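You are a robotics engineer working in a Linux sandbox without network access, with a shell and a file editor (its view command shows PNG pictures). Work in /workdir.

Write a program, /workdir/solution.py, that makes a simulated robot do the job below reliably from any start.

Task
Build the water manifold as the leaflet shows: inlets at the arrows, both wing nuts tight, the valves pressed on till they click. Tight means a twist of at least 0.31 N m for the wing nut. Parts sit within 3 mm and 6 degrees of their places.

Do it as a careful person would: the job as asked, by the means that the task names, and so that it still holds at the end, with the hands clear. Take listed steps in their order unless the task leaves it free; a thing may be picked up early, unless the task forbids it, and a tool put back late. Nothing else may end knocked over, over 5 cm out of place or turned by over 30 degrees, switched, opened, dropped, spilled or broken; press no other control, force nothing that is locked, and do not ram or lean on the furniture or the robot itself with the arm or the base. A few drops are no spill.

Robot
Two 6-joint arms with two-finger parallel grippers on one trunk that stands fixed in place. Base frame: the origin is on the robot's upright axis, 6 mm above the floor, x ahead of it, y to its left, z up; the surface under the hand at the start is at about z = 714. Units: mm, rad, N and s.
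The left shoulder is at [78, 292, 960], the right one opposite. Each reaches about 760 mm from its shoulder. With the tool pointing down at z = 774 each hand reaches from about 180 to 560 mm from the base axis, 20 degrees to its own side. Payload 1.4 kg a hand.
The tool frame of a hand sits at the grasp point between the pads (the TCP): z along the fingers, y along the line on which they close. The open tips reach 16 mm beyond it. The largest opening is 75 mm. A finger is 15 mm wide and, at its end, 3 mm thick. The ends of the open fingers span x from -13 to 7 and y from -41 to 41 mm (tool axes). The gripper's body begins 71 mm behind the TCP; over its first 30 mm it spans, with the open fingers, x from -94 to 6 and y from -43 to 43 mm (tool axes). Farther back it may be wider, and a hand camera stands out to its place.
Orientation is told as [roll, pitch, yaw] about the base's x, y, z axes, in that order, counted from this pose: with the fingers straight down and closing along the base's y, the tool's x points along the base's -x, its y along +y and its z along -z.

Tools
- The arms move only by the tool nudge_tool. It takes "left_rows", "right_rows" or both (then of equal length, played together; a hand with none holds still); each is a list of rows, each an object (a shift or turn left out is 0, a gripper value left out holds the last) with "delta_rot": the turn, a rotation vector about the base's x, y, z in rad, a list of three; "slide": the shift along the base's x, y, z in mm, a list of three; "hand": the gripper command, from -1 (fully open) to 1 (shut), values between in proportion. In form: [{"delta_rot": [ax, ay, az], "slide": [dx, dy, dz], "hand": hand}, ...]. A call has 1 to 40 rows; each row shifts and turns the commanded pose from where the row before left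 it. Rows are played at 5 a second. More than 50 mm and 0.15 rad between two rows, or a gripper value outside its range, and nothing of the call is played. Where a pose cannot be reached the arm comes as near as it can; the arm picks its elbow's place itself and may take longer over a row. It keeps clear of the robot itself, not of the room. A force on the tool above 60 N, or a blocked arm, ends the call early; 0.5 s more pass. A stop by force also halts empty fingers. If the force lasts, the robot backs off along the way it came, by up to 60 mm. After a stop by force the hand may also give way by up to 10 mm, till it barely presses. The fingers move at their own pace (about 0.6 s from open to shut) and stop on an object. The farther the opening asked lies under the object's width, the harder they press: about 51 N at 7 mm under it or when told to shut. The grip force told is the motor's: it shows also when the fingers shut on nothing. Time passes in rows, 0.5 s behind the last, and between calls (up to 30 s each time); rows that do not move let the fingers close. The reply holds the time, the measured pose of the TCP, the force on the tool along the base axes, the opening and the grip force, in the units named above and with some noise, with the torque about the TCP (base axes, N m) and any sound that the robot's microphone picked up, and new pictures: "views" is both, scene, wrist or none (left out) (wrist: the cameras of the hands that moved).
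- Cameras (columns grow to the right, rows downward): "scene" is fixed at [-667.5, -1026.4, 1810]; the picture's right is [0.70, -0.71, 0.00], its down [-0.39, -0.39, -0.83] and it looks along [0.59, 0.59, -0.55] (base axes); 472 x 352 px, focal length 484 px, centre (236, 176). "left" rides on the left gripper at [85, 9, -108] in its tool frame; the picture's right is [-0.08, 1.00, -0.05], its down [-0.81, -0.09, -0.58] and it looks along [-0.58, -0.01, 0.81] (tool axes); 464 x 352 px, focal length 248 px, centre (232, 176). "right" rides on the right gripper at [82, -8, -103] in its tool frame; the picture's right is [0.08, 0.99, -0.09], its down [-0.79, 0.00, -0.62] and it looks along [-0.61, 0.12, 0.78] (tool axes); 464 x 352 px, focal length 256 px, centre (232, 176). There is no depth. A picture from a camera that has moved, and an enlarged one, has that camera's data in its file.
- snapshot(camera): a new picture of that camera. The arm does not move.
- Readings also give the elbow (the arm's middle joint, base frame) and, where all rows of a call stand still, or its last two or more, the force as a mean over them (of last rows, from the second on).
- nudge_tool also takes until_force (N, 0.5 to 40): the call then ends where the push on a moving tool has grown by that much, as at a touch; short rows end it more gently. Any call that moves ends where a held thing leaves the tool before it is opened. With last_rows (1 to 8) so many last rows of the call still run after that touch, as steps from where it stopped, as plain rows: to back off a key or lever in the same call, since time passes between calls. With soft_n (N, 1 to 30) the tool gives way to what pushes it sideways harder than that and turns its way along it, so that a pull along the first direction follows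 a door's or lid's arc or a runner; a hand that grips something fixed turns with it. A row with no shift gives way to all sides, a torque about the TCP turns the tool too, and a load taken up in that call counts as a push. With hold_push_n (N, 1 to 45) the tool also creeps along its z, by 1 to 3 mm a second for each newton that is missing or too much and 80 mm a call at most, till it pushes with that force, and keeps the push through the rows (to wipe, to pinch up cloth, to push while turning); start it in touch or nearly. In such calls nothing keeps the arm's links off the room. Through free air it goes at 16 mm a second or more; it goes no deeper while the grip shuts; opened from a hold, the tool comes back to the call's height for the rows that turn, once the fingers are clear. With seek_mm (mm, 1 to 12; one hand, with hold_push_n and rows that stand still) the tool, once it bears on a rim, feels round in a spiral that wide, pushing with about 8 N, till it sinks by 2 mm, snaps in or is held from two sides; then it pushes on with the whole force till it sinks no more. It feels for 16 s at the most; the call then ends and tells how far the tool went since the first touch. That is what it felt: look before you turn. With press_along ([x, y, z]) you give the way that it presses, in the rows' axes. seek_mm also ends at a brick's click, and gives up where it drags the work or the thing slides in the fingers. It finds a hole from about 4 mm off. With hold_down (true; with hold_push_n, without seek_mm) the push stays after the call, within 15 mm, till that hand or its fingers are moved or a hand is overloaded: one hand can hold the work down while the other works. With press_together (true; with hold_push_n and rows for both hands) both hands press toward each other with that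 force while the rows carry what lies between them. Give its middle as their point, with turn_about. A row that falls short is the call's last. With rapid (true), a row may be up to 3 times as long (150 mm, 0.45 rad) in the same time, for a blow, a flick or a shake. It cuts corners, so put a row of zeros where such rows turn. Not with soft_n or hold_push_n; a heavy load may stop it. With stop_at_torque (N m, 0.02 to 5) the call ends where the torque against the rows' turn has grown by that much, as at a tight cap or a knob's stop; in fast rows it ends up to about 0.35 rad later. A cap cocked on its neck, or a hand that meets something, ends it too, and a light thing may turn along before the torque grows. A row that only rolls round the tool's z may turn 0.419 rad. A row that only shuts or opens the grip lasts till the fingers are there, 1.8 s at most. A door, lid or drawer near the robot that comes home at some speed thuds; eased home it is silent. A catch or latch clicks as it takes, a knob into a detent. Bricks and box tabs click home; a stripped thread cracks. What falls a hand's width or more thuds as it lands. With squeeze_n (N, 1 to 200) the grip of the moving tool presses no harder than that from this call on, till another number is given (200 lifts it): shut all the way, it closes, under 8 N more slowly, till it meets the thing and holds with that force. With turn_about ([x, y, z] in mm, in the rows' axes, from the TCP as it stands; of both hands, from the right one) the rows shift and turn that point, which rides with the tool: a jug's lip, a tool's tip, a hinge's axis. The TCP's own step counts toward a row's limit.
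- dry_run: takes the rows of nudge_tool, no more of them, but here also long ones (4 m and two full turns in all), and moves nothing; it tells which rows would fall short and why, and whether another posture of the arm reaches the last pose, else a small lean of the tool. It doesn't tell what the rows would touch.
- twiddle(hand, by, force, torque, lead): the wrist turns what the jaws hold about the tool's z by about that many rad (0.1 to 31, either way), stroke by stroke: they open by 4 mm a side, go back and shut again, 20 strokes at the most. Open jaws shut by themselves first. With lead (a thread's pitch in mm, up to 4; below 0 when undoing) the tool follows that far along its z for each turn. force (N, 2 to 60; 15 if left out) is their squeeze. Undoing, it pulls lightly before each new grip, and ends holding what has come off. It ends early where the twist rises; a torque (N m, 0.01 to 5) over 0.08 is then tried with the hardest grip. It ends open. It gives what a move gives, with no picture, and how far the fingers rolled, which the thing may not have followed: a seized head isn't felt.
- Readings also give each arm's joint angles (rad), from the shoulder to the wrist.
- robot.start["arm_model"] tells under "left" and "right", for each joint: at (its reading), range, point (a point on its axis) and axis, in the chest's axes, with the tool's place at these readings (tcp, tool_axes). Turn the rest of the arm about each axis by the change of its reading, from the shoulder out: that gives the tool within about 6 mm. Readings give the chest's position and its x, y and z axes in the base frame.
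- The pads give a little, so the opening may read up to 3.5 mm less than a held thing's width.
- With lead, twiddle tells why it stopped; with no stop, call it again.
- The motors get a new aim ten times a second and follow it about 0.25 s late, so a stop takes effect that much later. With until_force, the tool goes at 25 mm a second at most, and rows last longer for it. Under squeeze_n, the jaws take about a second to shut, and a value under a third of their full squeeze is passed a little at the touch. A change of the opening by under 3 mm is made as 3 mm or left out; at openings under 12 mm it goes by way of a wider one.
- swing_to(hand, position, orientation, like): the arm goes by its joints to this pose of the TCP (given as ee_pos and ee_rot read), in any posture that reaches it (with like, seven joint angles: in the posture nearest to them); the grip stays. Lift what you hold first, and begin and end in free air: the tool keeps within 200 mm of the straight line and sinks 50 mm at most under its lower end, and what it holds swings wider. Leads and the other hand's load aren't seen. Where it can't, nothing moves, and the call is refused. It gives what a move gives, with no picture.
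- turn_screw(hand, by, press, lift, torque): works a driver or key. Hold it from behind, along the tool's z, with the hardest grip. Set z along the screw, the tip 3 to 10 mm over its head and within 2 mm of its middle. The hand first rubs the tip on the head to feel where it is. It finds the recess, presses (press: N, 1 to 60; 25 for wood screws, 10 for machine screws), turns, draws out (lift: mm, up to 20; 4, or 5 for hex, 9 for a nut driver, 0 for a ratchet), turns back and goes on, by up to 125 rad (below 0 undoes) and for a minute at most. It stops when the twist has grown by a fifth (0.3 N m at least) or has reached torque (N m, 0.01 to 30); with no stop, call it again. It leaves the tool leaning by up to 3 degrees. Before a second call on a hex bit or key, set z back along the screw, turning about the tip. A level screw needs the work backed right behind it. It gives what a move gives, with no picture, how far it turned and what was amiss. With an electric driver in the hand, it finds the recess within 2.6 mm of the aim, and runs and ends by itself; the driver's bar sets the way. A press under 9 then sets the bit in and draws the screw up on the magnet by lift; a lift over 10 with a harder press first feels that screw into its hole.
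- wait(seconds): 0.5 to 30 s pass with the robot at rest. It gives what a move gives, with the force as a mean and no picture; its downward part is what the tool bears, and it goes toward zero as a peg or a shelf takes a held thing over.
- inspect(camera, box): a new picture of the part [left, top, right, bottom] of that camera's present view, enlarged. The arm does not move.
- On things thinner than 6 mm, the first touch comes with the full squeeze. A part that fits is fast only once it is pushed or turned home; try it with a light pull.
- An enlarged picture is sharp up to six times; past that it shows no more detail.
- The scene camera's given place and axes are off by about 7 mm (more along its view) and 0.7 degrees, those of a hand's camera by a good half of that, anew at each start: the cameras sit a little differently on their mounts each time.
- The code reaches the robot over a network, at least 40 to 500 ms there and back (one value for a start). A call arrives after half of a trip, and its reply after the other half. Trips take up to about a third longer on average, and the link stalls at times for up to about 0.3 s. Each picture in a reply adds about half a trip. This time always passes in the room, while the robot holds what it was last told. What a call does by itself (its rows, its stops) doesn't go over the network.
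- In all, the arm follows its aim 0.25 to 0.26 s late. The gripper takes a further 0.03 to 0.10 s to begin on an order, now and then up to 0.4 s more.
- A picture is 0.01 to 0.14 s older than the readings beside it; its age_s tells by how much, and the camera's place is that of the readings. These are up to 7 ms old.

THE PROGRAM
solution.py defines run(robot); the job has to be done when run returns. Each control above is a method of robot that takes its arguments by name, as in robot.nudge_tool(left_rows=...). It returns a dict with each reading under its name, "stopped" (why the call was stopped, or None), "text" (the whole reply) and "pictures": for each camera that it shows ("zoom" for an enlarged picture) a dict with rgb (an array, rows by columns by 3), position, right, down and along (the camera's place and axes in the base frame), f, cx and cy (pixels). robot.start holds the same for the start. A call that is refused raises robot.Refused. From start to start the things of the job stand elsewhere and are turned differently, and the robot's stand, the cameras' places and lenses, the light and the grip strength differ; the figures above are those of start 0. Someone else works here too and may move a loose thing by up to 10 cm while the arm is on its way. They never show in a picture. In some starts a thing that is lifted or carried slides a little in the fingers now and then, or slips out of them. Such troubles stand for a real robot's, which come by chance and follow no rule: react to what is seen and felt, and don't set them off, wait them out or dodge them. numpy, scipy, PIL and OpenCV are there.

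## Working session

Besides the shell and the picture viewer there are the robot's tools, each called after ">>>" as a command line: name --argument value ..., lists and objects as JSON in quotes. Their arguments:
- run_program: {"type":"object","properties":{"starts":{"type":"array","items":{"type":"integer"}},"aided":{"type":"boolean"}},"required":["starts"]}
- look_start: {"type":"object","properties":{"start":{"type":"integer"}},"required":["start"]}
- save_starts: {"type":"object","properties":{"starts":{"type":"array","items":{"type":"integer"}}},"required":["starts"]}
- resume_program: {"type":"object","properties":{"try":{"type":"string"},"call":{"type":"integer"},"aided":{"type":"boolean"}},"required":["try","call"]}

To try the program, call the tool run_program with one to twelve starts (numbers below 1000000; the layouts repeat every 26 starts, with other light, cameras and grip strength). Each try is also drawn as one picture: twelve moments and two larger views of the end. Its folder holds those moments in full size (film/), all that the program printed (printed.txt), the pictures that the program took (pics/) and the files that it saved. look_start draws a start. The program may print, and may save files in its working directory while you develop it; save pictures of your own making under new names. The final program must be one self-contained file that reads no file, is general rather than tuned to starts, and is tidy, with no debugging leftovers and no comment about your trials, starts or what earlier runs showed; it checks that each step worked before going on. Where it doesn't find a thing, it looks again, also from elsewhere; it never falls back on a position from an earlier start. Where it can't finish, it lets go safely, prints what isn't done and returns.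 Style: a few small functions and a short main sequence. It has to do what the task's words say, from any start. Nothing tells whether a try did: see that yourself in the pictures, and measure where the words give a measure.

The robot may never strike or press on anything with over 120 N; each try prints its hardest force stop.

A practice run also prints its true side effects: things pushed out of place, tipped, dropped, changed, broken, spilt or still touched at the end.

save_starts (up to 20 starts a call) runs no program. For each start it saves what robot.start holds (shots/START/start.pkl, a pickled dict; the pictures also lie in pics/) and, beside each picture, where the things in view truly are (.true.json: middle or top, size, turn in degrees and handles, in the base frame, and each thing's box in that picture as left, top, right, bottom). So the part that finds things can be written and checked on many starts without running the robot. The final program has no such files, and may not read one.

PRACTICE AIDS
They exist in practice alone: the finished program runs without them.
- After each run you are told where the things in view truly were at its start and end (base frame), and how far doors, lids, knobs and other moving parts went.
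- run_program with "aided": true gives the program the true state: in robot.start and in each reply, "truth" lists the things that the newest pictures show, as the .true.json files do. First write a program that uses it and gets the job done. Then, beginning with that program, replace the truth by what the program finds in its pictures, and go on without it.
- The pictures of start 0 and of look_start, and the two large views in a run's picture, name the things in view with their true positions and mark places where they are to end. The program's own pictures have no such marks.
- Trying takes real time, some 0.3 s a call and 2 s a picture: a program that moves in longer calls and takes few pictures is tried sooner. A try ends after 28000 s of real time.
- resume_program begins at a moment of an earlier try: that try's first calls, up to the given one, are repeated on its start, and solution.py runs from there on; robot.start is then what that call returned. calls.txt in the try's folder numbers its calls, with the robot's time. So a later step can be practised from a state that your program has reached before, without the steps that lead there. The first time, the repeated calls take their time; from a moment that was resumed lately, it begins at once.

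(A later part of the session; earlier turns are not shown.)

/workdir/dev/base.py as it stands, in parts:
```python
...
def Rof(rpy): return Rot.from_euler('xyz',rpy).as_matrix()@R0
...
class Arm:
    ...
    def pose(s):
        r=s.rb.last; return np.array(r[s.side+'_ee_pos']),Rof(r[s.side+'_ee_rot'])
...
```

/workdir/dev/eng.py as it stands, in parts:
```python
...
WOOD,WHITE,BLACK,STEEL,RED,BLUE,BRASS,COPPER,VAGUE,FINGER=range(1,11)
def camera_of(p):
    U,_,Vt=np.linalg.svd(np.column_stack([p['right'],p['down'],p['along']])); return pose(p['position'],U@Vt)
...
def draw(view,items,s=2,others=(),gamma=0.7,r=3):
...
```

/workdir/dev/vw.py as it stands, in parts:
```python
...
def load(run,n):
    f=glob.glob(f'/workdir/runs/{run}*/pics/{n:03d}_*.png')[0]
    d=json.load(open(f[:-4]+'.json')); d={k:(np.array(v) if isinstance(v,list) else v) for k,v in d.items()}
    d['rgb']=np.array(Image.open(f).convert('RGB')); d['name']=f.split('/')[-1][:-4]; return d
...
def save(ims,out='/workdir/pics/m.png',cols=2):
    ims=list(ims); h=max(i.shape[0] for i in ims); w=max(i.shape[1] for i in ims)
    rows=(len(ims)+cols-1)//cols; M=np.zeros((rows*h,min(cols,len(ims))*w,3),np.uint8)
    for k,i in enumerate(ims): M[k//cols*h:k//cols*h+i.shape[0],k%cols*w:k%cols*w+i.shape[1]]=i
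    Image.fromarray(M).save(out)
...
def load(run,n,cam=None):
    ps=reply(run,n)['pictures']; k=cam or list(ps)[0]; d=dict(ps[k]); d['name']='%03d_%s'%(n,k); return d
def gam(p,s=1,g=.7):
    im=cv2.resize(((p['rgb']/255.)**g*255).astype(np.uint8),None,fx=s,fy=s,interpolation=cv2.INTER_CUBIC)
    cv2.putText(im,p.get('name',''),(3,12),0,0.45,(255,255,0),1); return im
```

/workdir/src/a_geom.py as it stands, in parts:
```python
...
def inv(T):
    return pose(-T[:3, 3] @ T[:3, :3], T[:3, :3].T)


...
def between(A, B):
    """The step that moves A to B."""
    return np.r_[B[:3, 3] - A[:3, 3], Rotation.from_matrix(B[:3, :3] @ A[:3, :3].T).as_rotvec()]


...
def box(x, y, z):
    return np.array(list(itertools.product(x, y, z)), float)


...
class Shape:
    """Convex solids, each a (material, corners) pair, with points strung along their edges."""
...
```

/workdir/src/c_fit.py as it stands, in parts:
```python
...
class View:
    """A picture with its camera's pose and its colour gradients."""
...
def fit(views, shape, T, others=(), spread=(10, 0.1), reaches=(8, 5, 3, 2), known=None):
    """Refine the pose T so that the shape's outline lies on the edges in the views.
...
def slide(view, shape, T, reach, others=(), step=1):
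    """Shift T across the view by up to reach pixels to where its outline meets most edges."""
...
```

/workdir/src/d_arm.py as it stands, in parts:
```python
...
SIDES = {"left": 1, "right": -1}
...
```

View /workdir/pics/m.png

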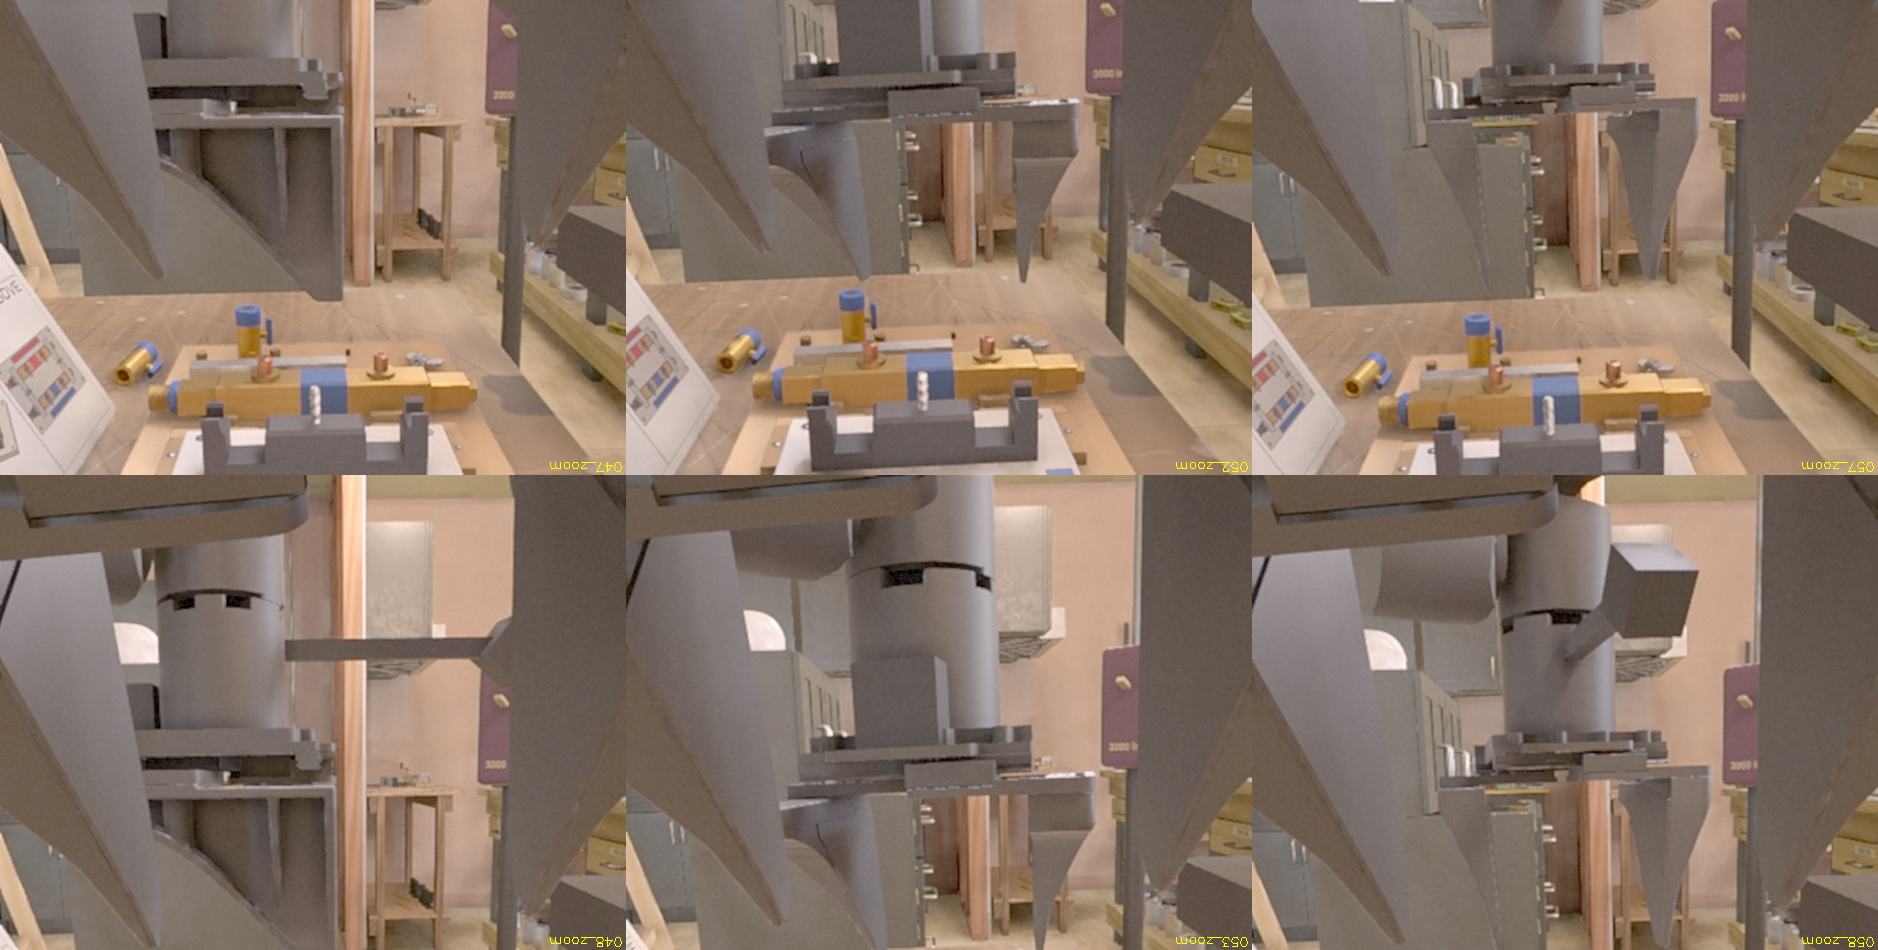

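```bash
cd /workdir/dev; python3 -c "
from vw import *
save([gam(load('010',n),1,.5) for n in (26,27,28,31,36,37,41,42,62,63,64,67,72,73,77,78)],cols=4)"
```

```text
(no output)
```

View /workdir/pics/m.png

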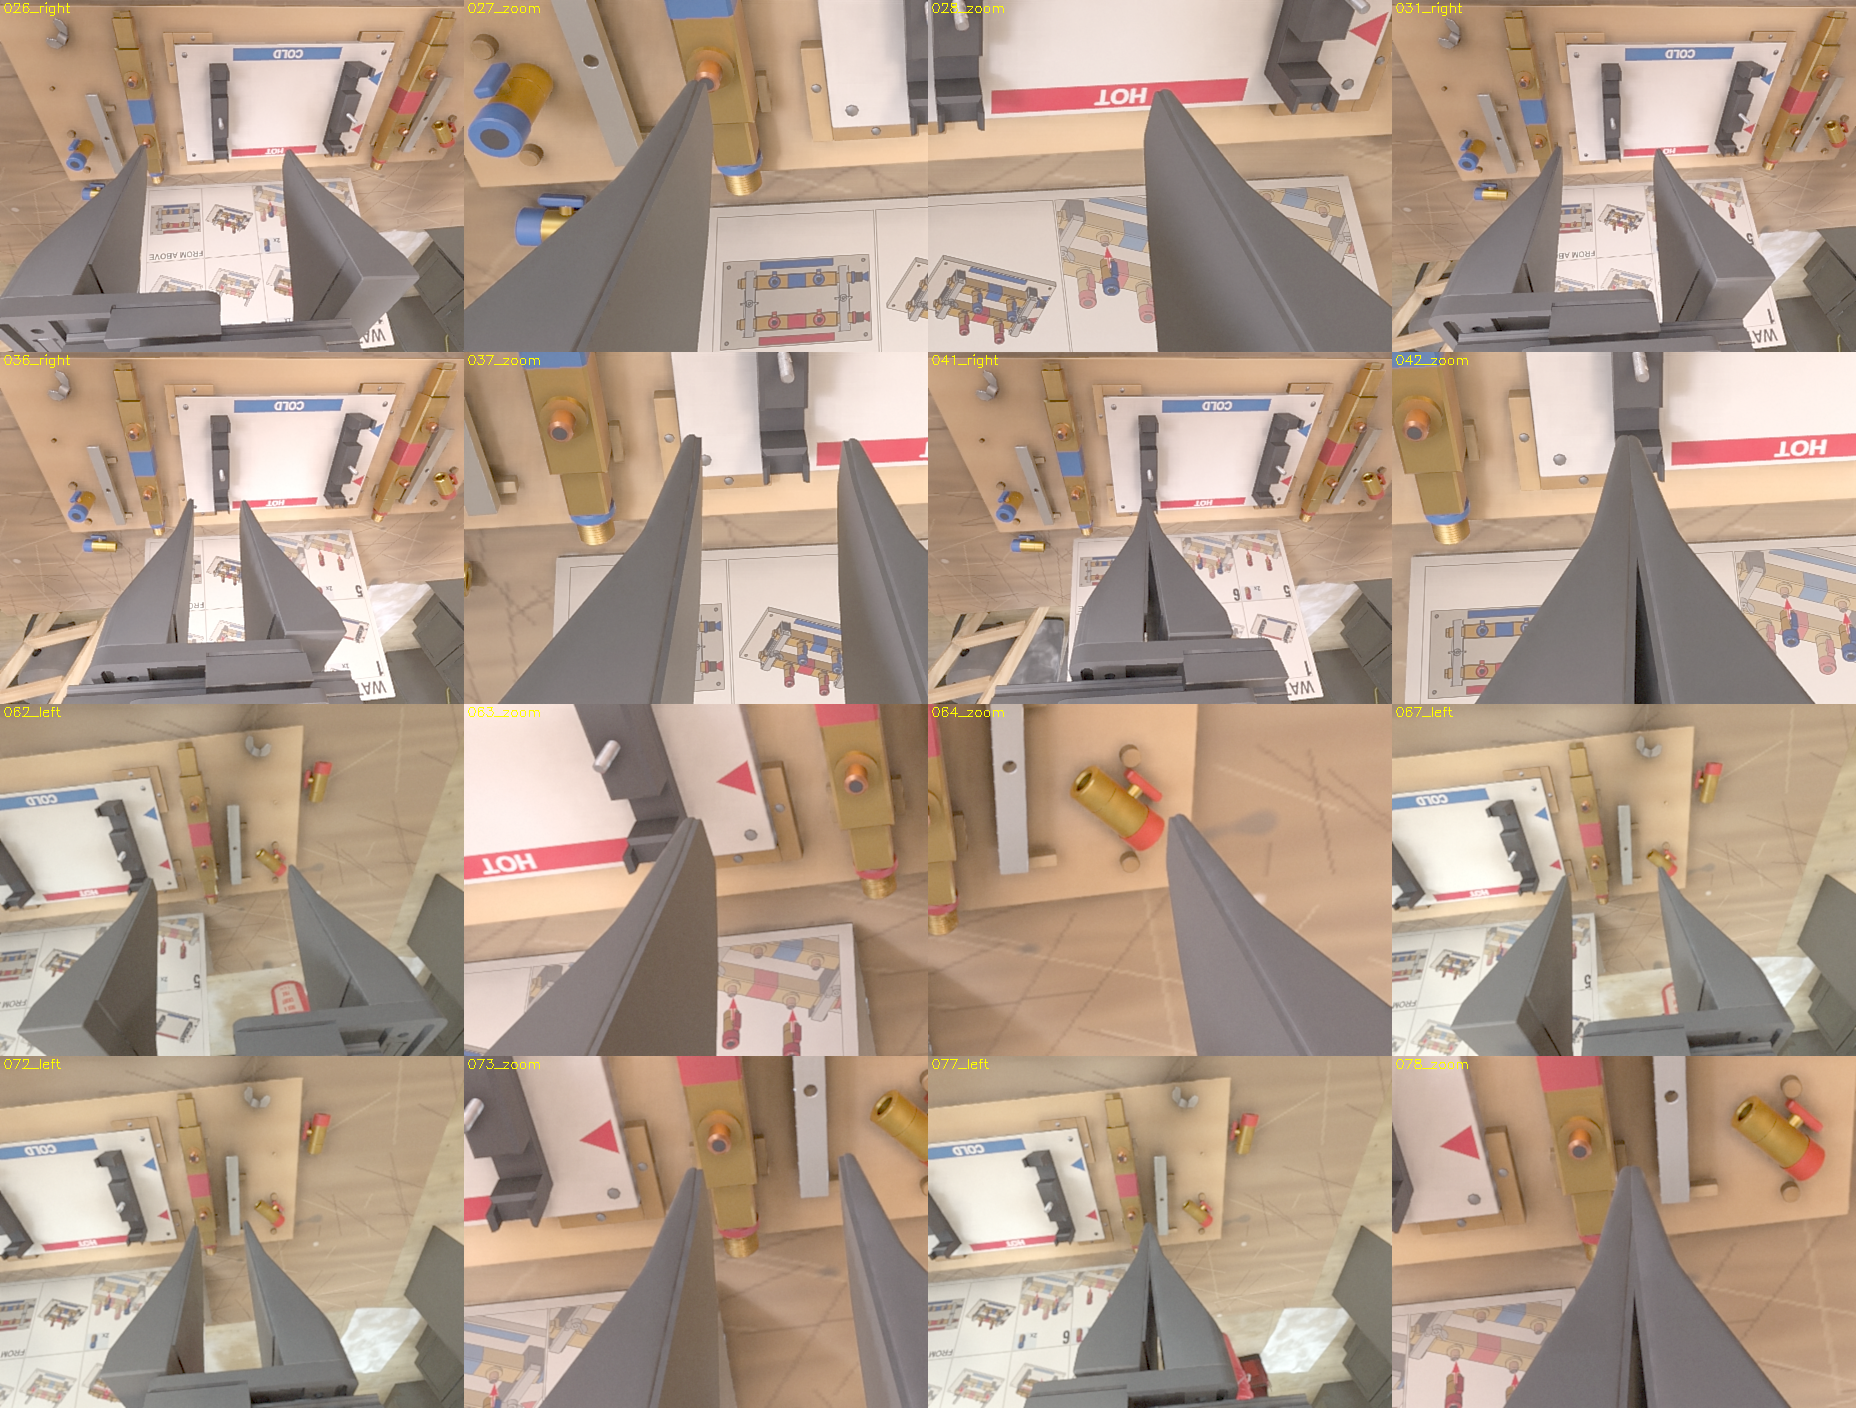

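```bash
cd /workdir/dev; cat > m_finger.py <<'E'
from eng import *
import base
PF=dict(xa=6,xb=-8,t0=2.5,z1=-6,xb1=-27,t1=6,z2=-45,xb2=-62,t2=20,g0=0,g1=0,g2=1,xa2=6,c=1.0)
def finger(p,o=75):
    S=[]
    for s in(-1,1):
        sec=lambda xa,xb,g,t,z:box((xb,xa),(s*(o/2+g),s*(o/2+t)),(z,))
        a=sec(p['xa']-p['c'],p['xb'],p['g0'],p['t0'],16); a2=sec(p['xa'],p['xb']-1,p['g0'],p['t0']+.3,14.5)
        b=sec(p['xa'],p['xb1'],p['g1'],p['t1'],p['z1']); c=sec(p['xa2'],p['xb2'],p['g2'],p['t2'],p['z2'])
        S+=[(FINGER,np.vstack([a,a2,b])),(FINGER,np.vstack([b,c]))]
    return S
def rest():
    return Shape([(VAGUE,box((-96,10),(-75,75),(-43,-100)))],50)
def tool_of(r,s): return pose(r[s+'_ee_pos'],base.Rof(r[s+'_ee_rot']))
if __name__=='__main__':
    G=[]
    for st in range(0,30):
        r=pickle.load(open(f'/workdir/shots/{st}/start.pkl','rb'))
        for s in SIDES:
            p=r['pictures'][s]; v=View(p,inv(tool_of(r,s))@camera_of(p)); v.name=f'{st}{s}'; G.append([[v],np.eye(4)])
    C=np.array([between(np.eye(4),g[0][0].camera) for g in G]); print(C[0::2].mean(0),C[0::2].std(0),C[1::2].mean(0),C[1::2].std(0))
    sh=Shape(finger(PF),2); R=rest()
    for g in G:
        T,_=slide(g[0][0],sh,g[1],20,[(R,np.eye(4))]); g[1]=fit(g[0],sh,T,[(R,T)],(4,.01),(8,5,3))[0]
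    save([draw(g[0][0],[(sh,g[1])],2,[(R,g[1])]) for g in G[:4]])
    pickle.dump([g[1] for g in G],open('fT.pkl','wb'))
    D=np.array([between(np.eye(4),g[1]) for g in G])*[1,1,1,57,57,57]; print(D.mean(0),D.std(0))
E
python3 m_finger.py
```

```text
[  83.44    8.98 -106.97   -0.5    -0.54    1.6 ] [2.89 3.5  1.79 0.06 0.05 0.06] [  82.36   -7.89 -105.58   -0.53   -0.47    1.41] [2.58 3.48 1.61 0.05 0.05 0.06]
[ 1.25  0.93 -3.17 -0.02 -0.13  0.01] [3.05 2.61 3.05 0.17 0.08 0.1 ]
```

View /workdir/pics/m.png

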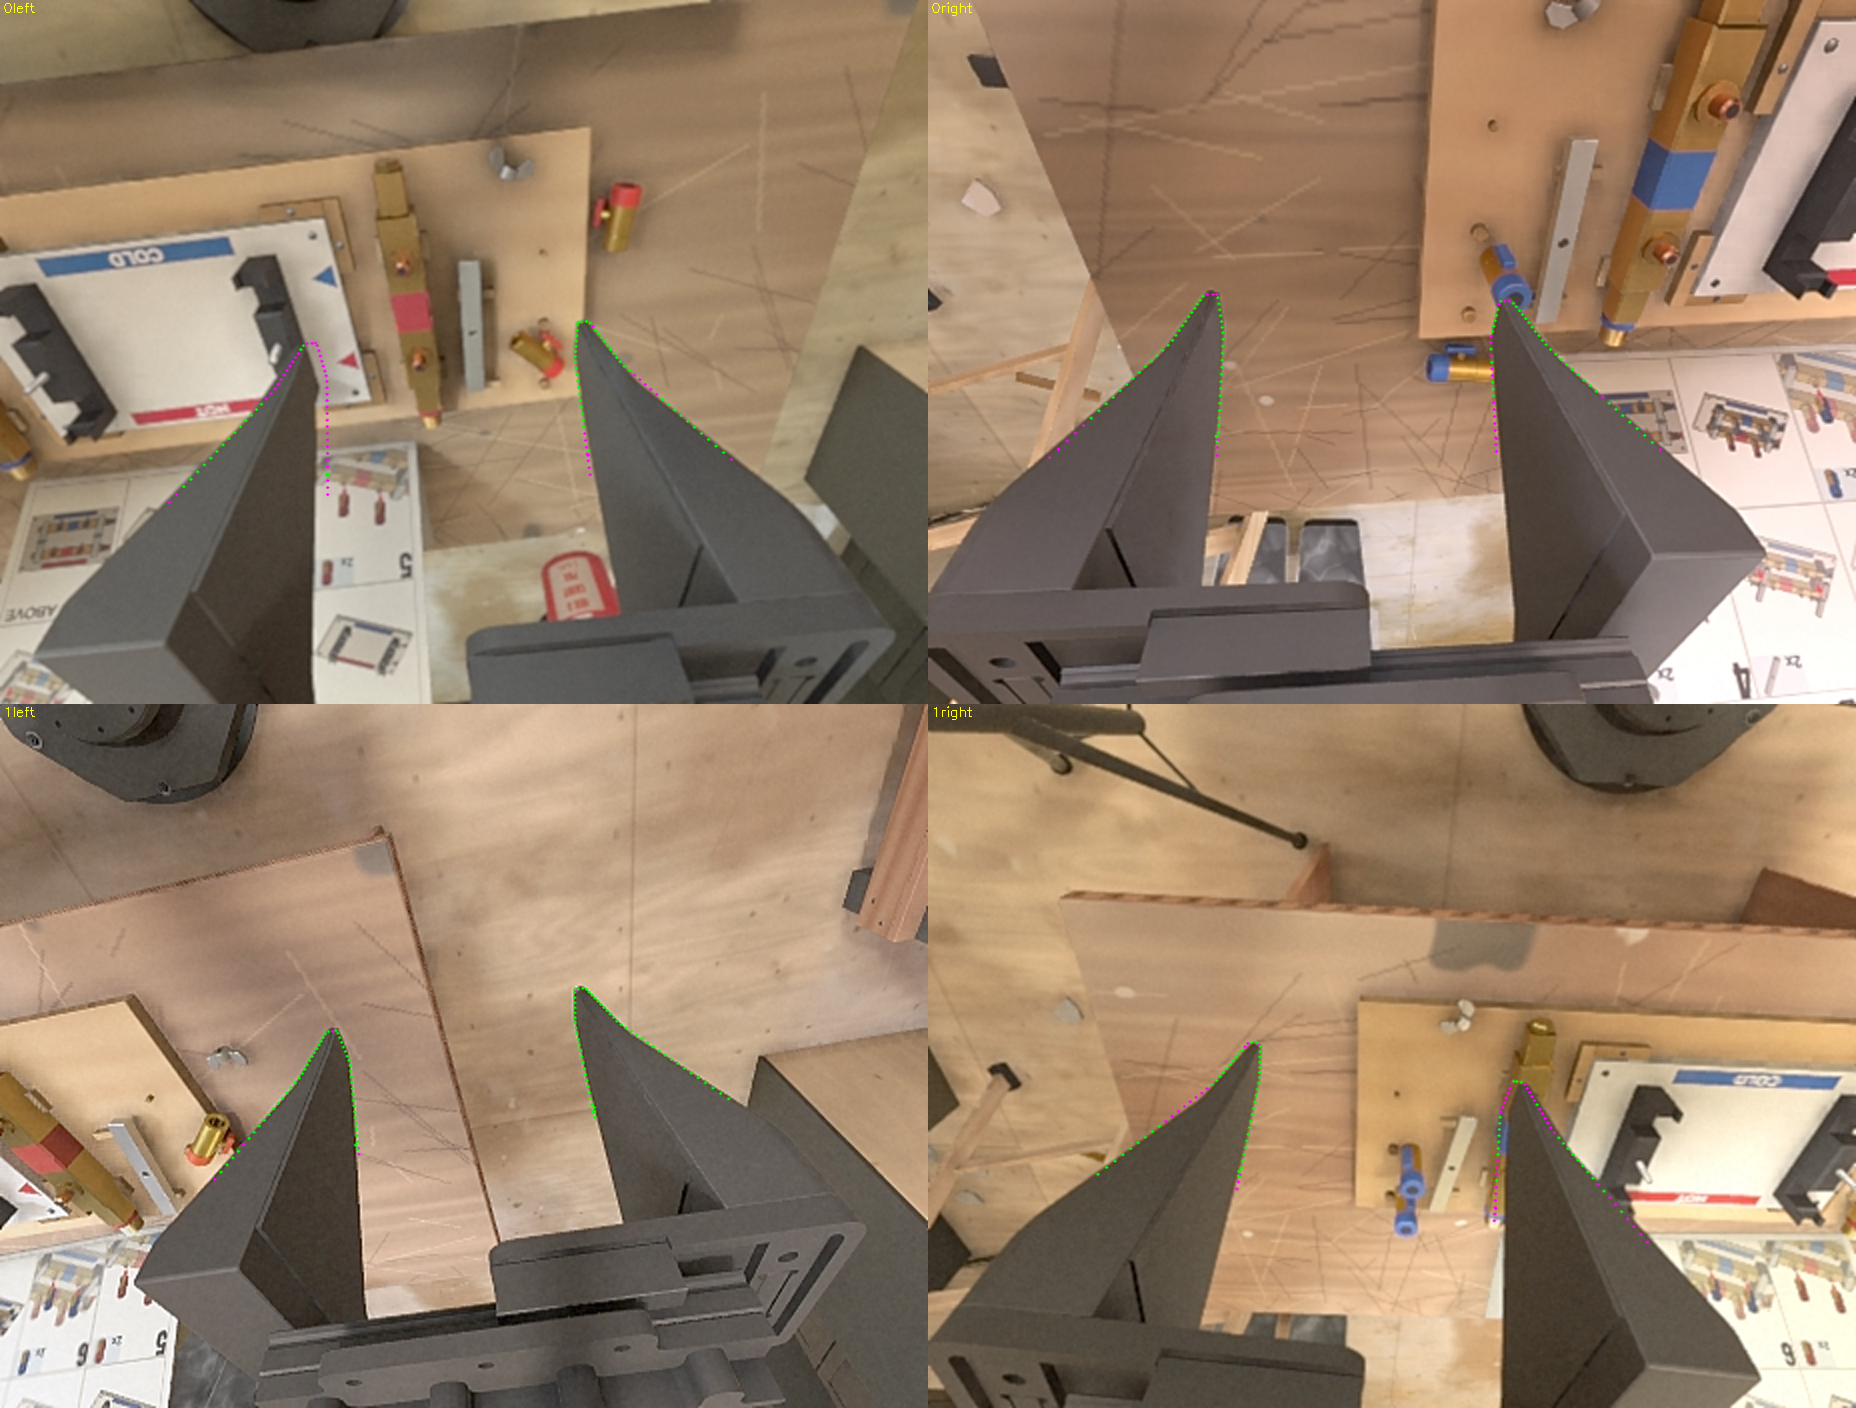

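```bash
cd /workdir; cat truth.py; python3 -c "
import json
for t in json.load(open('shots/0/pics/000_left.true.json'))[:12] if isinstance(json.load(open('shots/0/pics/000_left.true.json')),list) else json.load(open('shots/0/pics/000_left.true.json')).items(): print(t)" | cut -c1-900; python3 truth.py | cut -c1-330
```

```text
import json,glob,numpy as np,pickle
def things(s):
    out=[]
    for c in ('scene','left','right'):
        for t in json.load(open(f'shots/{s}/pics/000_{c}.true.json'))['things']:
            if not any(o['name']==t['name'] and o['centre']==t['centre'] for o in out): out.append(t)
    return out
if __name__=='__main__':
  for s in list(range(30))+[52,53]:
    T=things(s)
    d=pickle.load(open(f'shots/{s}/start.pkl','rb'))
    bars=[t for t in T if 'bar' in t['name']]
    bb=[t for t in T if t['name']=='manifold backboard']
    if bb: c=np.array(bb[0]['centre'][:2]); yaw=bb[0]['yaw']+90; z0=bb[0]['foot_top_z'][0]
    else: c=np.mean([b['centre'][:2] for b in bars],0); yaw=(bars[0]['yaw']+90)%180-90; z0=bars[0]['foot_top_z'][0]
    a=np.radians(yaw); R=np.array([[np.cos(a),np.sin(a)],[-np.sin(a),np.cos(a)]])
    print(s,'board',c,yaw,z0,'L',np.round(d['left_ee_pos']),'R',np.round(d['right_ee_pos']))
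    o=[]
    for t in sorted(T,key=lambda t:t['name']):
        if 'board' in t['name'] : continue
        p=R@(np.array(t['centre'][:2])-c)
        o.append('%s(%.0f,%.0f,%.0f y%.0f t%.0f)'%(''.join(w[0] for w in t['name'].split()),*p,t['centre'][2]-z0,(t['yaw']-yaw+180)%360-180,t['tilt']))
    print('    ',' '.join(o))
('time_s', 0.0)
('things', [{'name': 'red manifold bar', 'centre': [402.0, 173.0, 752.0], 'size': [254.0, 30.0, 47.0], 'yaw': -178.0, 'tilt': 0, 'foot_top_z': [729.0, 776.0], 'box': [186, 79, 222, 214]}, {'name': 'blue manifold bar', 'centre': [415.0, -237.0, 752.0], 'size': [254.0, 30.0, 47.0], 'yaw': -178.0, 'tilt': 0, 'foot_top_z': [729.0, 776.0], 'box': [0, 199, 19, 240]}, {'name': 'clamp strap', 'centre': [426.0, 224.0, 742.0], 'size': [16.0, 136.0, 10.0], 'yaw': 89.0, 'tilt': 0, 'foot_top_z': [737.0, 747.0], 'box': [229, 128, 242, 197]}, {'name': 'clamp strap', 'centre': [455.0, -297.0, 742.0], 'size': [16.0, 136.0, 10.0], 'yaw': 93.0, 'tilt': 0, 'foot_top_z': [737.0, 747.0]}, {'name': 'wing nut', 'centre': [288.0, 261.0, 736.0], 'size': [36.0, 15.0, 19.0], 'yaw': -115.0, 'tilt': 90, 'foot_top_z': [729.0, 744.0], 'box': [245, 73, 267, 91]}, {'name': 'wing nut', 'centre': [318.0, -321.0, 736.0], 's
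0 board [409. -32.] 2.0 729.0 L [ 272.  195. 1023.] R [ 375. -443.  950.]
     bmb(-1,-205,23 y-180 t0) bv(52,-308,27 y-82 t0) bv(163,-321,-5 y-18 t88) cs(26,255,13 y87 t0) cs(37,-266,13 y91 t0) rmb(0,205,23 y-180 t0) rv(-56,385,-5 y-91 t88) rv(59,317,10 y142 t88) wn(-111,297,7 y-117 t90) wn(-101,-286,7 y-39 t90) wl(-275,-671,153 y-44 t90)
1 board [500.5 -81.5] 3.0 727.0 L [289. 560. 948.] R [ 286. -433. 1001.]
     bmb(1,-205,23 y-180 t0) bv(36,-305,27 y-73 t0) bv(94,-304,27 y-102 t0) cs(44,275,13 y78 t0) cs(46,-262,13 y-98 t0) rmb(-1,205,23 y-180 t0) rv(22,358,9 y54 t87) rv(81,384,-2 y121 t88) wn(-57,405,-8 y90 t90) wn(-122,-275,7 y-33 t90) wl(-270,-672,154 y-44 t90)
2 board [ 402. -134.] -5.0 732.0 L [258. 469. 985.] R [ 266. -454.  995.]
     bmb(-0,-205,23 y-180 t0) bv(27,-338,27 y-93 t0) bv(84,-326,27 y-77 t0) cs(65,250,13 y-90 t0) cs(49,-267,10 y-68 t4) rmb(1,206,23 y-180 t0) rv(-15,406,-5 y98 t88) rv(63,379,2 y111 t108) wn(-83,378,-8 y-106 t90) wn(-87,-282,7 y12 t90)
3 board [533.  60.] 6.0 736.0 L [225. 604. 956.] R [ 307. -378.  954.]
     bmb(1,-205,24 y-180 t0) bv(39,-296,27 y-86 t0) bv(178,-346,-5 y154 t88) cs(25,261,13 y92 t0) cs(41,-259,13 y84 t0) rmb(-1,205,24 y-180 t0) rv(45,379,-5 y-91 t88) rv(94,383,2 y104 t106) wn(-84,324,7 y146 t90) wn(-36,-306,7 y-149 t90) wl(-271,-672,154 y-44 t90)
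4 board [429. -75.] 4.0 737.0 L [338. 209. 985.] R [318. -86. 958.]
     bmb(-0,-205,24 y-180 t0) bv(20,-334,27 y-103 t0) bv(94,-371,7 y-91 t66) cs(42,277,13 y88 t0) cs(50,-260,13 y-96 t0) ml(266,-103,118 y-87 t0) rmb(1,204,24 y-180 t0) rv(18,351,10 y-10 t86) rv(68,384,-5 y112 t88) wn(-55,377,-7 y-127 t90) wn(-88,-248,8 y-29 t90)
5 board [515.5 -98. ] -1.0 742.0 L [ 247.  481. 1022.] R [ 275. -444.  960.]
     bmb(-1,-205,23 y-180 t0) bv(39,-299,27 y-76 t0) bv(164,-305,-5 y-19 t88) cs(47,254,13 y82 t0) cs(44,-262,13 y-76 t0) rmb(1,205,23 y-180 t0) rv(-27,397,-5 y176 t88) rv(63,325,10 y179 t88) wn(-67,310,7 y9 t90) wn(-86,-259,7 y128 t90) wl(-275,-671,153 y-44 t90)
6 board [427.  18.] 5.0 729.0 L [ 314.  322. 1015.] R [ 305. -385.  947.]
     bmb(-1,-205,23 y-180 t0) bv(46,-305,27 y-68 t0) bv(76,-415,-5 y69 t88) cs(41,255,13 y-81 t0) cs(51,-250,13 y91 t0) rmb(1,205,23 y-180 t0) rv(11,307,10 y32 t88) rv(107,377,-5 y-83 t88) wn(-113,316,7 y-108 t90) wn(-56,-266,7 y138 t90) wl(-276,-669,154 y-44 t90)
7 board [546. -64.] 5.0 732.0 L [350. 184. 953.] R [ 284. -430.  950.]
     bmb(0,-206,24 y-180 t0) bv(9,-340,27 y-75 t0) bv(105,-383,-5 y-86 t88) cs(44,281,13 y124 t0) cs(50,-252,13 y91 t0) rmb(-0,205,24 y-180 t0) rv(-35,401,-5 y163 t88) rv(35,416,-5 y-74 t88) wn(-92,334,8 y-116 t90) wn(-85,-261,8 y-176 t90) wl(-273,-672,154 y-44 t90)
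8 board [445. -24.] -1.0 730.0 L [298. 555. 951.] R [ 258.  -75. 1014.]
     bmb(-2,205,24 y-180 t0) bv(29,-338,27 y-95 t0) bv(191,-315,-5 y161 t88) cs(23,268,13 y102 t0) cs(17,-265,12 y98 t5) rmb(1,-204,24 y-180 t0) rv(38,396,-5 y-34 t88) rv(143,392,-5 y26 t88) wn(-75,330,8 y-26 t90) wn(-83,-295,8 y15 t90)
9 board [519.  -12.5] 2.0 726.0 L [239. 490. 981.] R [ 284. -435.  993.]
     bmb(0,205,24 y-180 t0) bv(30,-322,27 y-90 t0) bv(138,-321,7 y34 t115) cs(23,267,13 y100 t0) cs(45,-262,13 y-90 t0) rmb(-0,-205,24 y-180 t0) rv(30,399,-5 y-52 t88) rv(90,381,-5 y-119 t88) wn(-83,348,8 y-93 t90) wn(-35,-337,10 y-149 t0) wl(-274,-671,154 y-44 t90)
10 board [505.5 -85.5] -3.0 730.0 L [306. 541. 951.] R [ 272. -444.  981.]
     bmb(0,-205,23 y-180 t0) bv(27,-338,27 y-101 t0) bv(99,-306,27 y-80 t0) cs(42,252,13 y98 t0) cs(24,-261,13 y92 t0) rmb(-0,205,23 y-180 t0) rv(32,302,11 y58 t89) rv(73,393,-5 y154 t88) wn(-63,341,7 y104 t90) wn(-75,-248,7 y167 t90) wl(-272,-672,154 y-44 t90)
11 board [410.  52.] 1.0 741.0 L [314. 415. 961.] R [268. -14. 962.]
     bmb(-1,-205,23 y-180 t0) bv(-22,-308,10 y-170 t88) bv(120,-337,9 y79 t90) cs(24,254,13 y85 t0) cs(44,-262,13 y89 t0) rmb(2,205,23 y-180 t0) rv(6,309,10 y-46 t88) rv(123,379,-2 y114 t88) wn(-37,373,-8 y-152 t90) wn(-91,-279,7 y-166 t90)
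12 board [426.  -1.] 3.0 740.0 L [310. 246. 987.] R [ 298. -398.  952.]
     bmb(-1,-205,23 y-180 t0) bv(18,-342,27 y-109 t0) bv(141,-312,7 y6 t67) cs(46,262,13 y90 t0) cs(47,-278,10 y103 t4) rmb(1,205,23 y-180 t0) rv(29,360,9 y62 t87) rv(149,305,-5 y4 t88) wn(-47,296,7 y93 t90) wn(-110,-287,7 y19 t90) wl(-275,-671,153 y-44 t90)
13 board [404.   8.] 3.0 732.0 L [331. 378. 952.] R [ 309. -372.  948.]
     bmb(1,-205,23 y-180 t0) bv(38,-307,27 y-84 t0) bv(141,-316,6 y35 t112) cs(35,273,13 y92 t0) cs(24,-260,11 y107 t5) rmb(-1,204,23 y-180 t0) rv(56,410,-5 y177 t88) rv(137,364,-1 y43 t89) wn(-69,383,-8 y152 t90) wn(-103,-264,7 y-153 t90) wl(-270,-674,153 y-44 t90)
14 board [413. -36.] -4.0 727.0 L [350. 183. 946.] R [325. -78. 946.]
     bmb(-1,205,23 y-180 t0) bv(23,-344,27 y-84 t0) bv(104,-304,12 y66 t89) cs(48,275,13 y92 t0) cs(41,-284,9 y99 t4) ml(265,-51,117 y-89 t0) rmb(0,-205,23 y-180 t0) rv(6,375,-1 y72 t89) rv(119,348,11 y-35 t89) wn(-92,375,-8 y-160 t90) wn(-87,-270,7 y47 t90)
15 board [490.5 -31. ] 2.0 734.0 L [262. 581. 955.] R [ 294. -406.  951.]
     bmb(0,-205,24 y-180 t0) bv(31,-322,27 y-90 t0) bv(109,-348,13 y-147 t88) cs(44,287,10 y83 t4) cs(49,-275,13 y87 t0) rmb(-0,205,24 y-180 t0) rv(60,385,-4 y-136 t89) rv(148,380,-5 y-103 t88) wn(-3,375,-7 y-9 t90) wn(-87,-297,8 y-163 t90) wl(-271,-672,154 y-44 t90)
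16 board [439.  28.] -5.0 731.0 L [362. 337. 950.] R [ 303. -385.  947.]
     bmb(-1,-205,23 y-180 t0) bv(-3,-303,10 y37 t88) bv(76,-313,27 y-100 t0) cs(53,252,13 y98 t0) cs(44,-262,13 y90 t0) rmb(1,205,23 y-180 t0) rv(10,342,10 y121 t88) rv(86,334,11 y-36 t89) wn(-115,293,7 y146 t90) wn(-103,-291,7 y58 t90) wl(-277,-670,153 y-44 t90)
17 board [535.  -53.5] -5.0 738.0 L [259. 471. 956.] R [ 270. -458. 1000.]
     bmb(-8,205,23 y178 t0) bv(9,-328,27 y-106 t0) bv(108,-322,27 y-90 t0) cs(49,257,13 y85 t0) cs(55,-254,13 y-93 t0) rmb(8,-205,23 y-180 t0) rv(-24,314,12 y-145 t89) rv(93,300,10 y15 t88) wn(-43,-275,7 y-75 t90) wl(-268,-669,153 y-44 t90)
18 board [456. -29.] 0.0 736.0 L [246. 485. 992.] R [ 306. -127.  956.]
     bmb(-1,205,24 y-180 t0) bv(7,-333,27 y-74 t0) bv(119,-366,7 y-60 t119) cs(43,262,13 y-90 t0) cs(43,-283,10 y-73 t4) rmb(1,-205,24 y-180 t0) rv(25,385,1 y15 t72) rv(102,390,-5 y75 t88) wn(-82,368,-4 y-43 t67) wn(-59,-275,8 y-46 t90)
19 board [460.5  71.5] 2.0 745.0 L [168. 533. 997.] R [ 314. -359.  989.]
     bmb(-1,-205,23 y-180 t0) bv(0,-317,27 y-99 t0) bv(115,-377,3 y-51 t111) cs(49,276,13 y98 t0) cs(44,-262,13 y-90 t0) rmb(1,205,23 y-180 t0) rv(-48,302,10 y-137 t88) rv(21,423,-5 y27 t88) wn(-65,392,-8 y-121 t90) wn(-110,-267,7 y143 t90) wl(-275,-670,153 y-44 t90)
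20 board [ 395. -108.] -3.0 731.0 L [307. 126. 996.] R [ 304. -131.  952.]
     bmb(2,-205,24 y-180 t0) bv(12,-340,27 y-87 t0) bv(167,-336,-5 y-27 t88) cs(46,252,13 y-83 t0) cs(45,-286,10 y-77 t4) ml(258,3,118 y-88 t0) rmb(-1,204,24 y-180 t0) rv(22,344,10 y-88 t88) rv(84,336,11 y6 t88) wn(-108,317,7 y-29 t90) wn(-105,-243,7 y-179 t90)
21 board [ 464. -115.] 1.0 733.0 L [270. 449. 983.] R [ 310. -119.  998.]
     bmb(-0,205,23 y0 t0) bv(27,-293,27 y-101 t0) bv(117,-364,8 y-63 t123) cs(49,254,13 y-98 t0) cs(46,-262,13 y-90 t0) rmb(1,-205,23 y0 t0) rv(30,390,-5 y87 t88) rv(104,384,-3 y117 t89) wn(-74,392,-8 y179 t90) wn(-71,-295,7 y-152 t90)
22 board [401.   9.] 4.0 742.0 L [331. 267. 962.] R [ 285. -420.  959.]
     bmb(0,205,24 y-180 t0) bv(29,-322,27 y-90 t0) bv(109,-374,-1 y-80 t89) cs(23,256,11 y86 t5) cs(21,-276,11 y81 t5) ml(252,-1,118 y-90 t0) rmb(-1,-204,24 y0 t0) rv(72,356,10 y29 t86) rv(118,414,-5 y114 t88) wn(-98,314,7 y80 t90) wn(-93,-264,7 y44 t90) wl(-276,-670,154 y-44 t90)
23 board [ 446. -106.] -1.0 745.0 L [248. 481. 962.] R [ 311. -112.  985.]
     bmb(-0,-205,23 y-180 t0) bv(32,-305,27 y-73 t0) bv(99,-323,27 y-77 t0) cs(46,262,13 y-90 t0) cs(39,-253,13 y88 t0) ml(277,-8,118 y-89 t0) rmb(-33,205,23 y178 t0) rv(29,347,27 y-86 t0) rv(60,396,-5 y-4 t88) wn(-19,382,-8 y-60 t90) wn(-63,-260,7 y78 t90)
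24 board [445.  55.] -1.0 734.0 L [280. 279. 953.] R [ 310. -369.  951.]
     bmb(-0,-205,24 y-180 t0) bv(49,-306,10 y-171 t88) bv(96,-342,12 y96 t89) cs(45,262,13 y-90 t0) cs(45,-262,13 y101 t0) rmb(0,205,24 y-180 t0) rv(13,373,-1 y89 t88) rv(127,406,-5 y167 t88) wn(-85,329,8 y-121 t90) wn(-53,-296,8 y22 t90) wl(-275,-671,154 y-44 t90)
25 board [460.  37.] 2.0 744.0 L [341. 371. 963.] R [ 308. -376.  961.]
     bmb(1,-204,23 y-180 t0) bv(19,-311,27 y-81 t0) bv(78,-315,27 y-109 t0) cs(41,276,10 y-111 t4) cs(45,-256,13 y82 t0) rmb(-2,205,23 y-180 t0) rv(-20,395,-5 y-169 t88) rv(60,384,-5 y105 t88) wn(-76,276,7 y-177 t90) wn(-95,-285,7 y-36 t90) wl(-271,-672,154 y-44 t90) wlb(-364,-775,300 y-44 t90)
26 board [409. -32.] 2.0 729.0 L [304. 254. 981.] R [ 376. -444.  951.]
     bmb(-1,-205,23 y-180 t0) bv(52,-308,27 y-82 t0) bv(220,-329,-5 y4 t88) cs(26,255,13 y87 t0) cs(37,-266,13 y91 t0) rmb(0,205,23 y-180 t0) rv(-63,388,-5 y-94 t88) rv(59,317,10 y141 t88) wn(-111,297,7 y-117 t90) wn(-101,-286,7 y-39 t90) wl(-275,-671,153 y-44 t90)
27 board [500.5 -81.5] 3.0 727.0 L [ 320.  233. 1014.] R [ 282. -430.  997.]
     bmb(1,-205,23 y-180 t0) bv(36,-305,27 y-73 t0) bv(94,-304,27 y-102 t0) cs(44,275,13 y78 t0) cs(46,-262,13 y-98 t0) rmb(-1,205,23 y-180 t0) rv(22,358,9 y54 t87) rv(80,384,-2 y122 t88) wn(-57,405,-8 y90 t90) wn(-122,-275,7 y-33 t90) wl(-270,-672,154 y-44 t90)
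28 board [ 402. -134.] -5.0 732.0 L [353. 174. 952.] R [ 306. -129.  972.]
     bmb(-0,-205,23 y-180 t0) bv(27,-338,27 y-93 t0) bv(84,-326,27 y-77 t0) cs(65,250,13 y-90 t0) cs(49,-266,10 y-68 t4) ml(260,21,117 y-90 t0) rmb(1,206,23 y-180 t0) rv(-19,407,-5 y102 t88) rv(65,379,2 y109 t108) wn(-83,378,-8 y-106 t90) wn(-87,-282,7 y12 t90)
29 board [533.  60.] 6.0 736.0 L [282. 320. 999.] R [ 307. -376.  975.]
     bmb(1,-205,24 y-180 t0) bv(39,-296,27 y-86 t0) bv(176,-340,-5 y157 t88) cs(25,261,13 y92 t0) cs(41,-259,13 y84 t0) rmb(-1,205,24 y-180 t0) rv(45,379,-5 y-91 t88) rv(92,381,3 y92 t108) wn(-84,324,7 y146 t90) wn(-36,-306,7 y-149 t90) wl(-271,-672,154 y-44 t90)
52 board [409. -32.] 2.0 729.0 L [325. 223. 948.] R [267. -39. 949.]
     bmb(-1,-205,23 y-180 t0) bv(52,-308,27 y-82 t0) bv(218,-329,-5 y6 t88) cs(26,255,13 y87 t0) cs(37,-266,13 y91 t0) ml(264,-31,117 y-91 t0) rmb(0,205,23 y-180 t0) rv(-62,386,-5 y-90 t88) rv(59,317,10 y141 t88) wn(-111,297,7 y-117 t90) wn(-101,-286,7 y-39 t90)
53 board [500.5 -81.5] 3.0 727.0 L [238. 491. 995.] R [ 355. -484.  950.]
     bmb(1,-205,23 y-180 t0) bv(36,-305,27 y-73 t0) bv(94,-304,27 y-102 t0) cs(44,275,13 y78 t0) cs(46,-262,13 y-98 t0) rmb(-1,205,23 y-180 t0) rv(21,358,9 y53 t87) rv(71,392,1 y127 t89) wn(-57,405,-8 y90 t90) wn(-122,-275,7 y-33 t90) wl(-270,-672,154 y-44 t90)
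```

```bash
cd /workdir/dev; python3 -c "
from vw import *
ims=[]
for s in range(2,26):
    r=pickle.load(open(f'../shots/{s}/start.pkl','rb')); p=dict(r['pictures']['left' if s%2 else 'right']); p['name']=str(s); ims.append(gam(p,.66,1))
save(ims,cols=6)"
```

```text
(no output)
```

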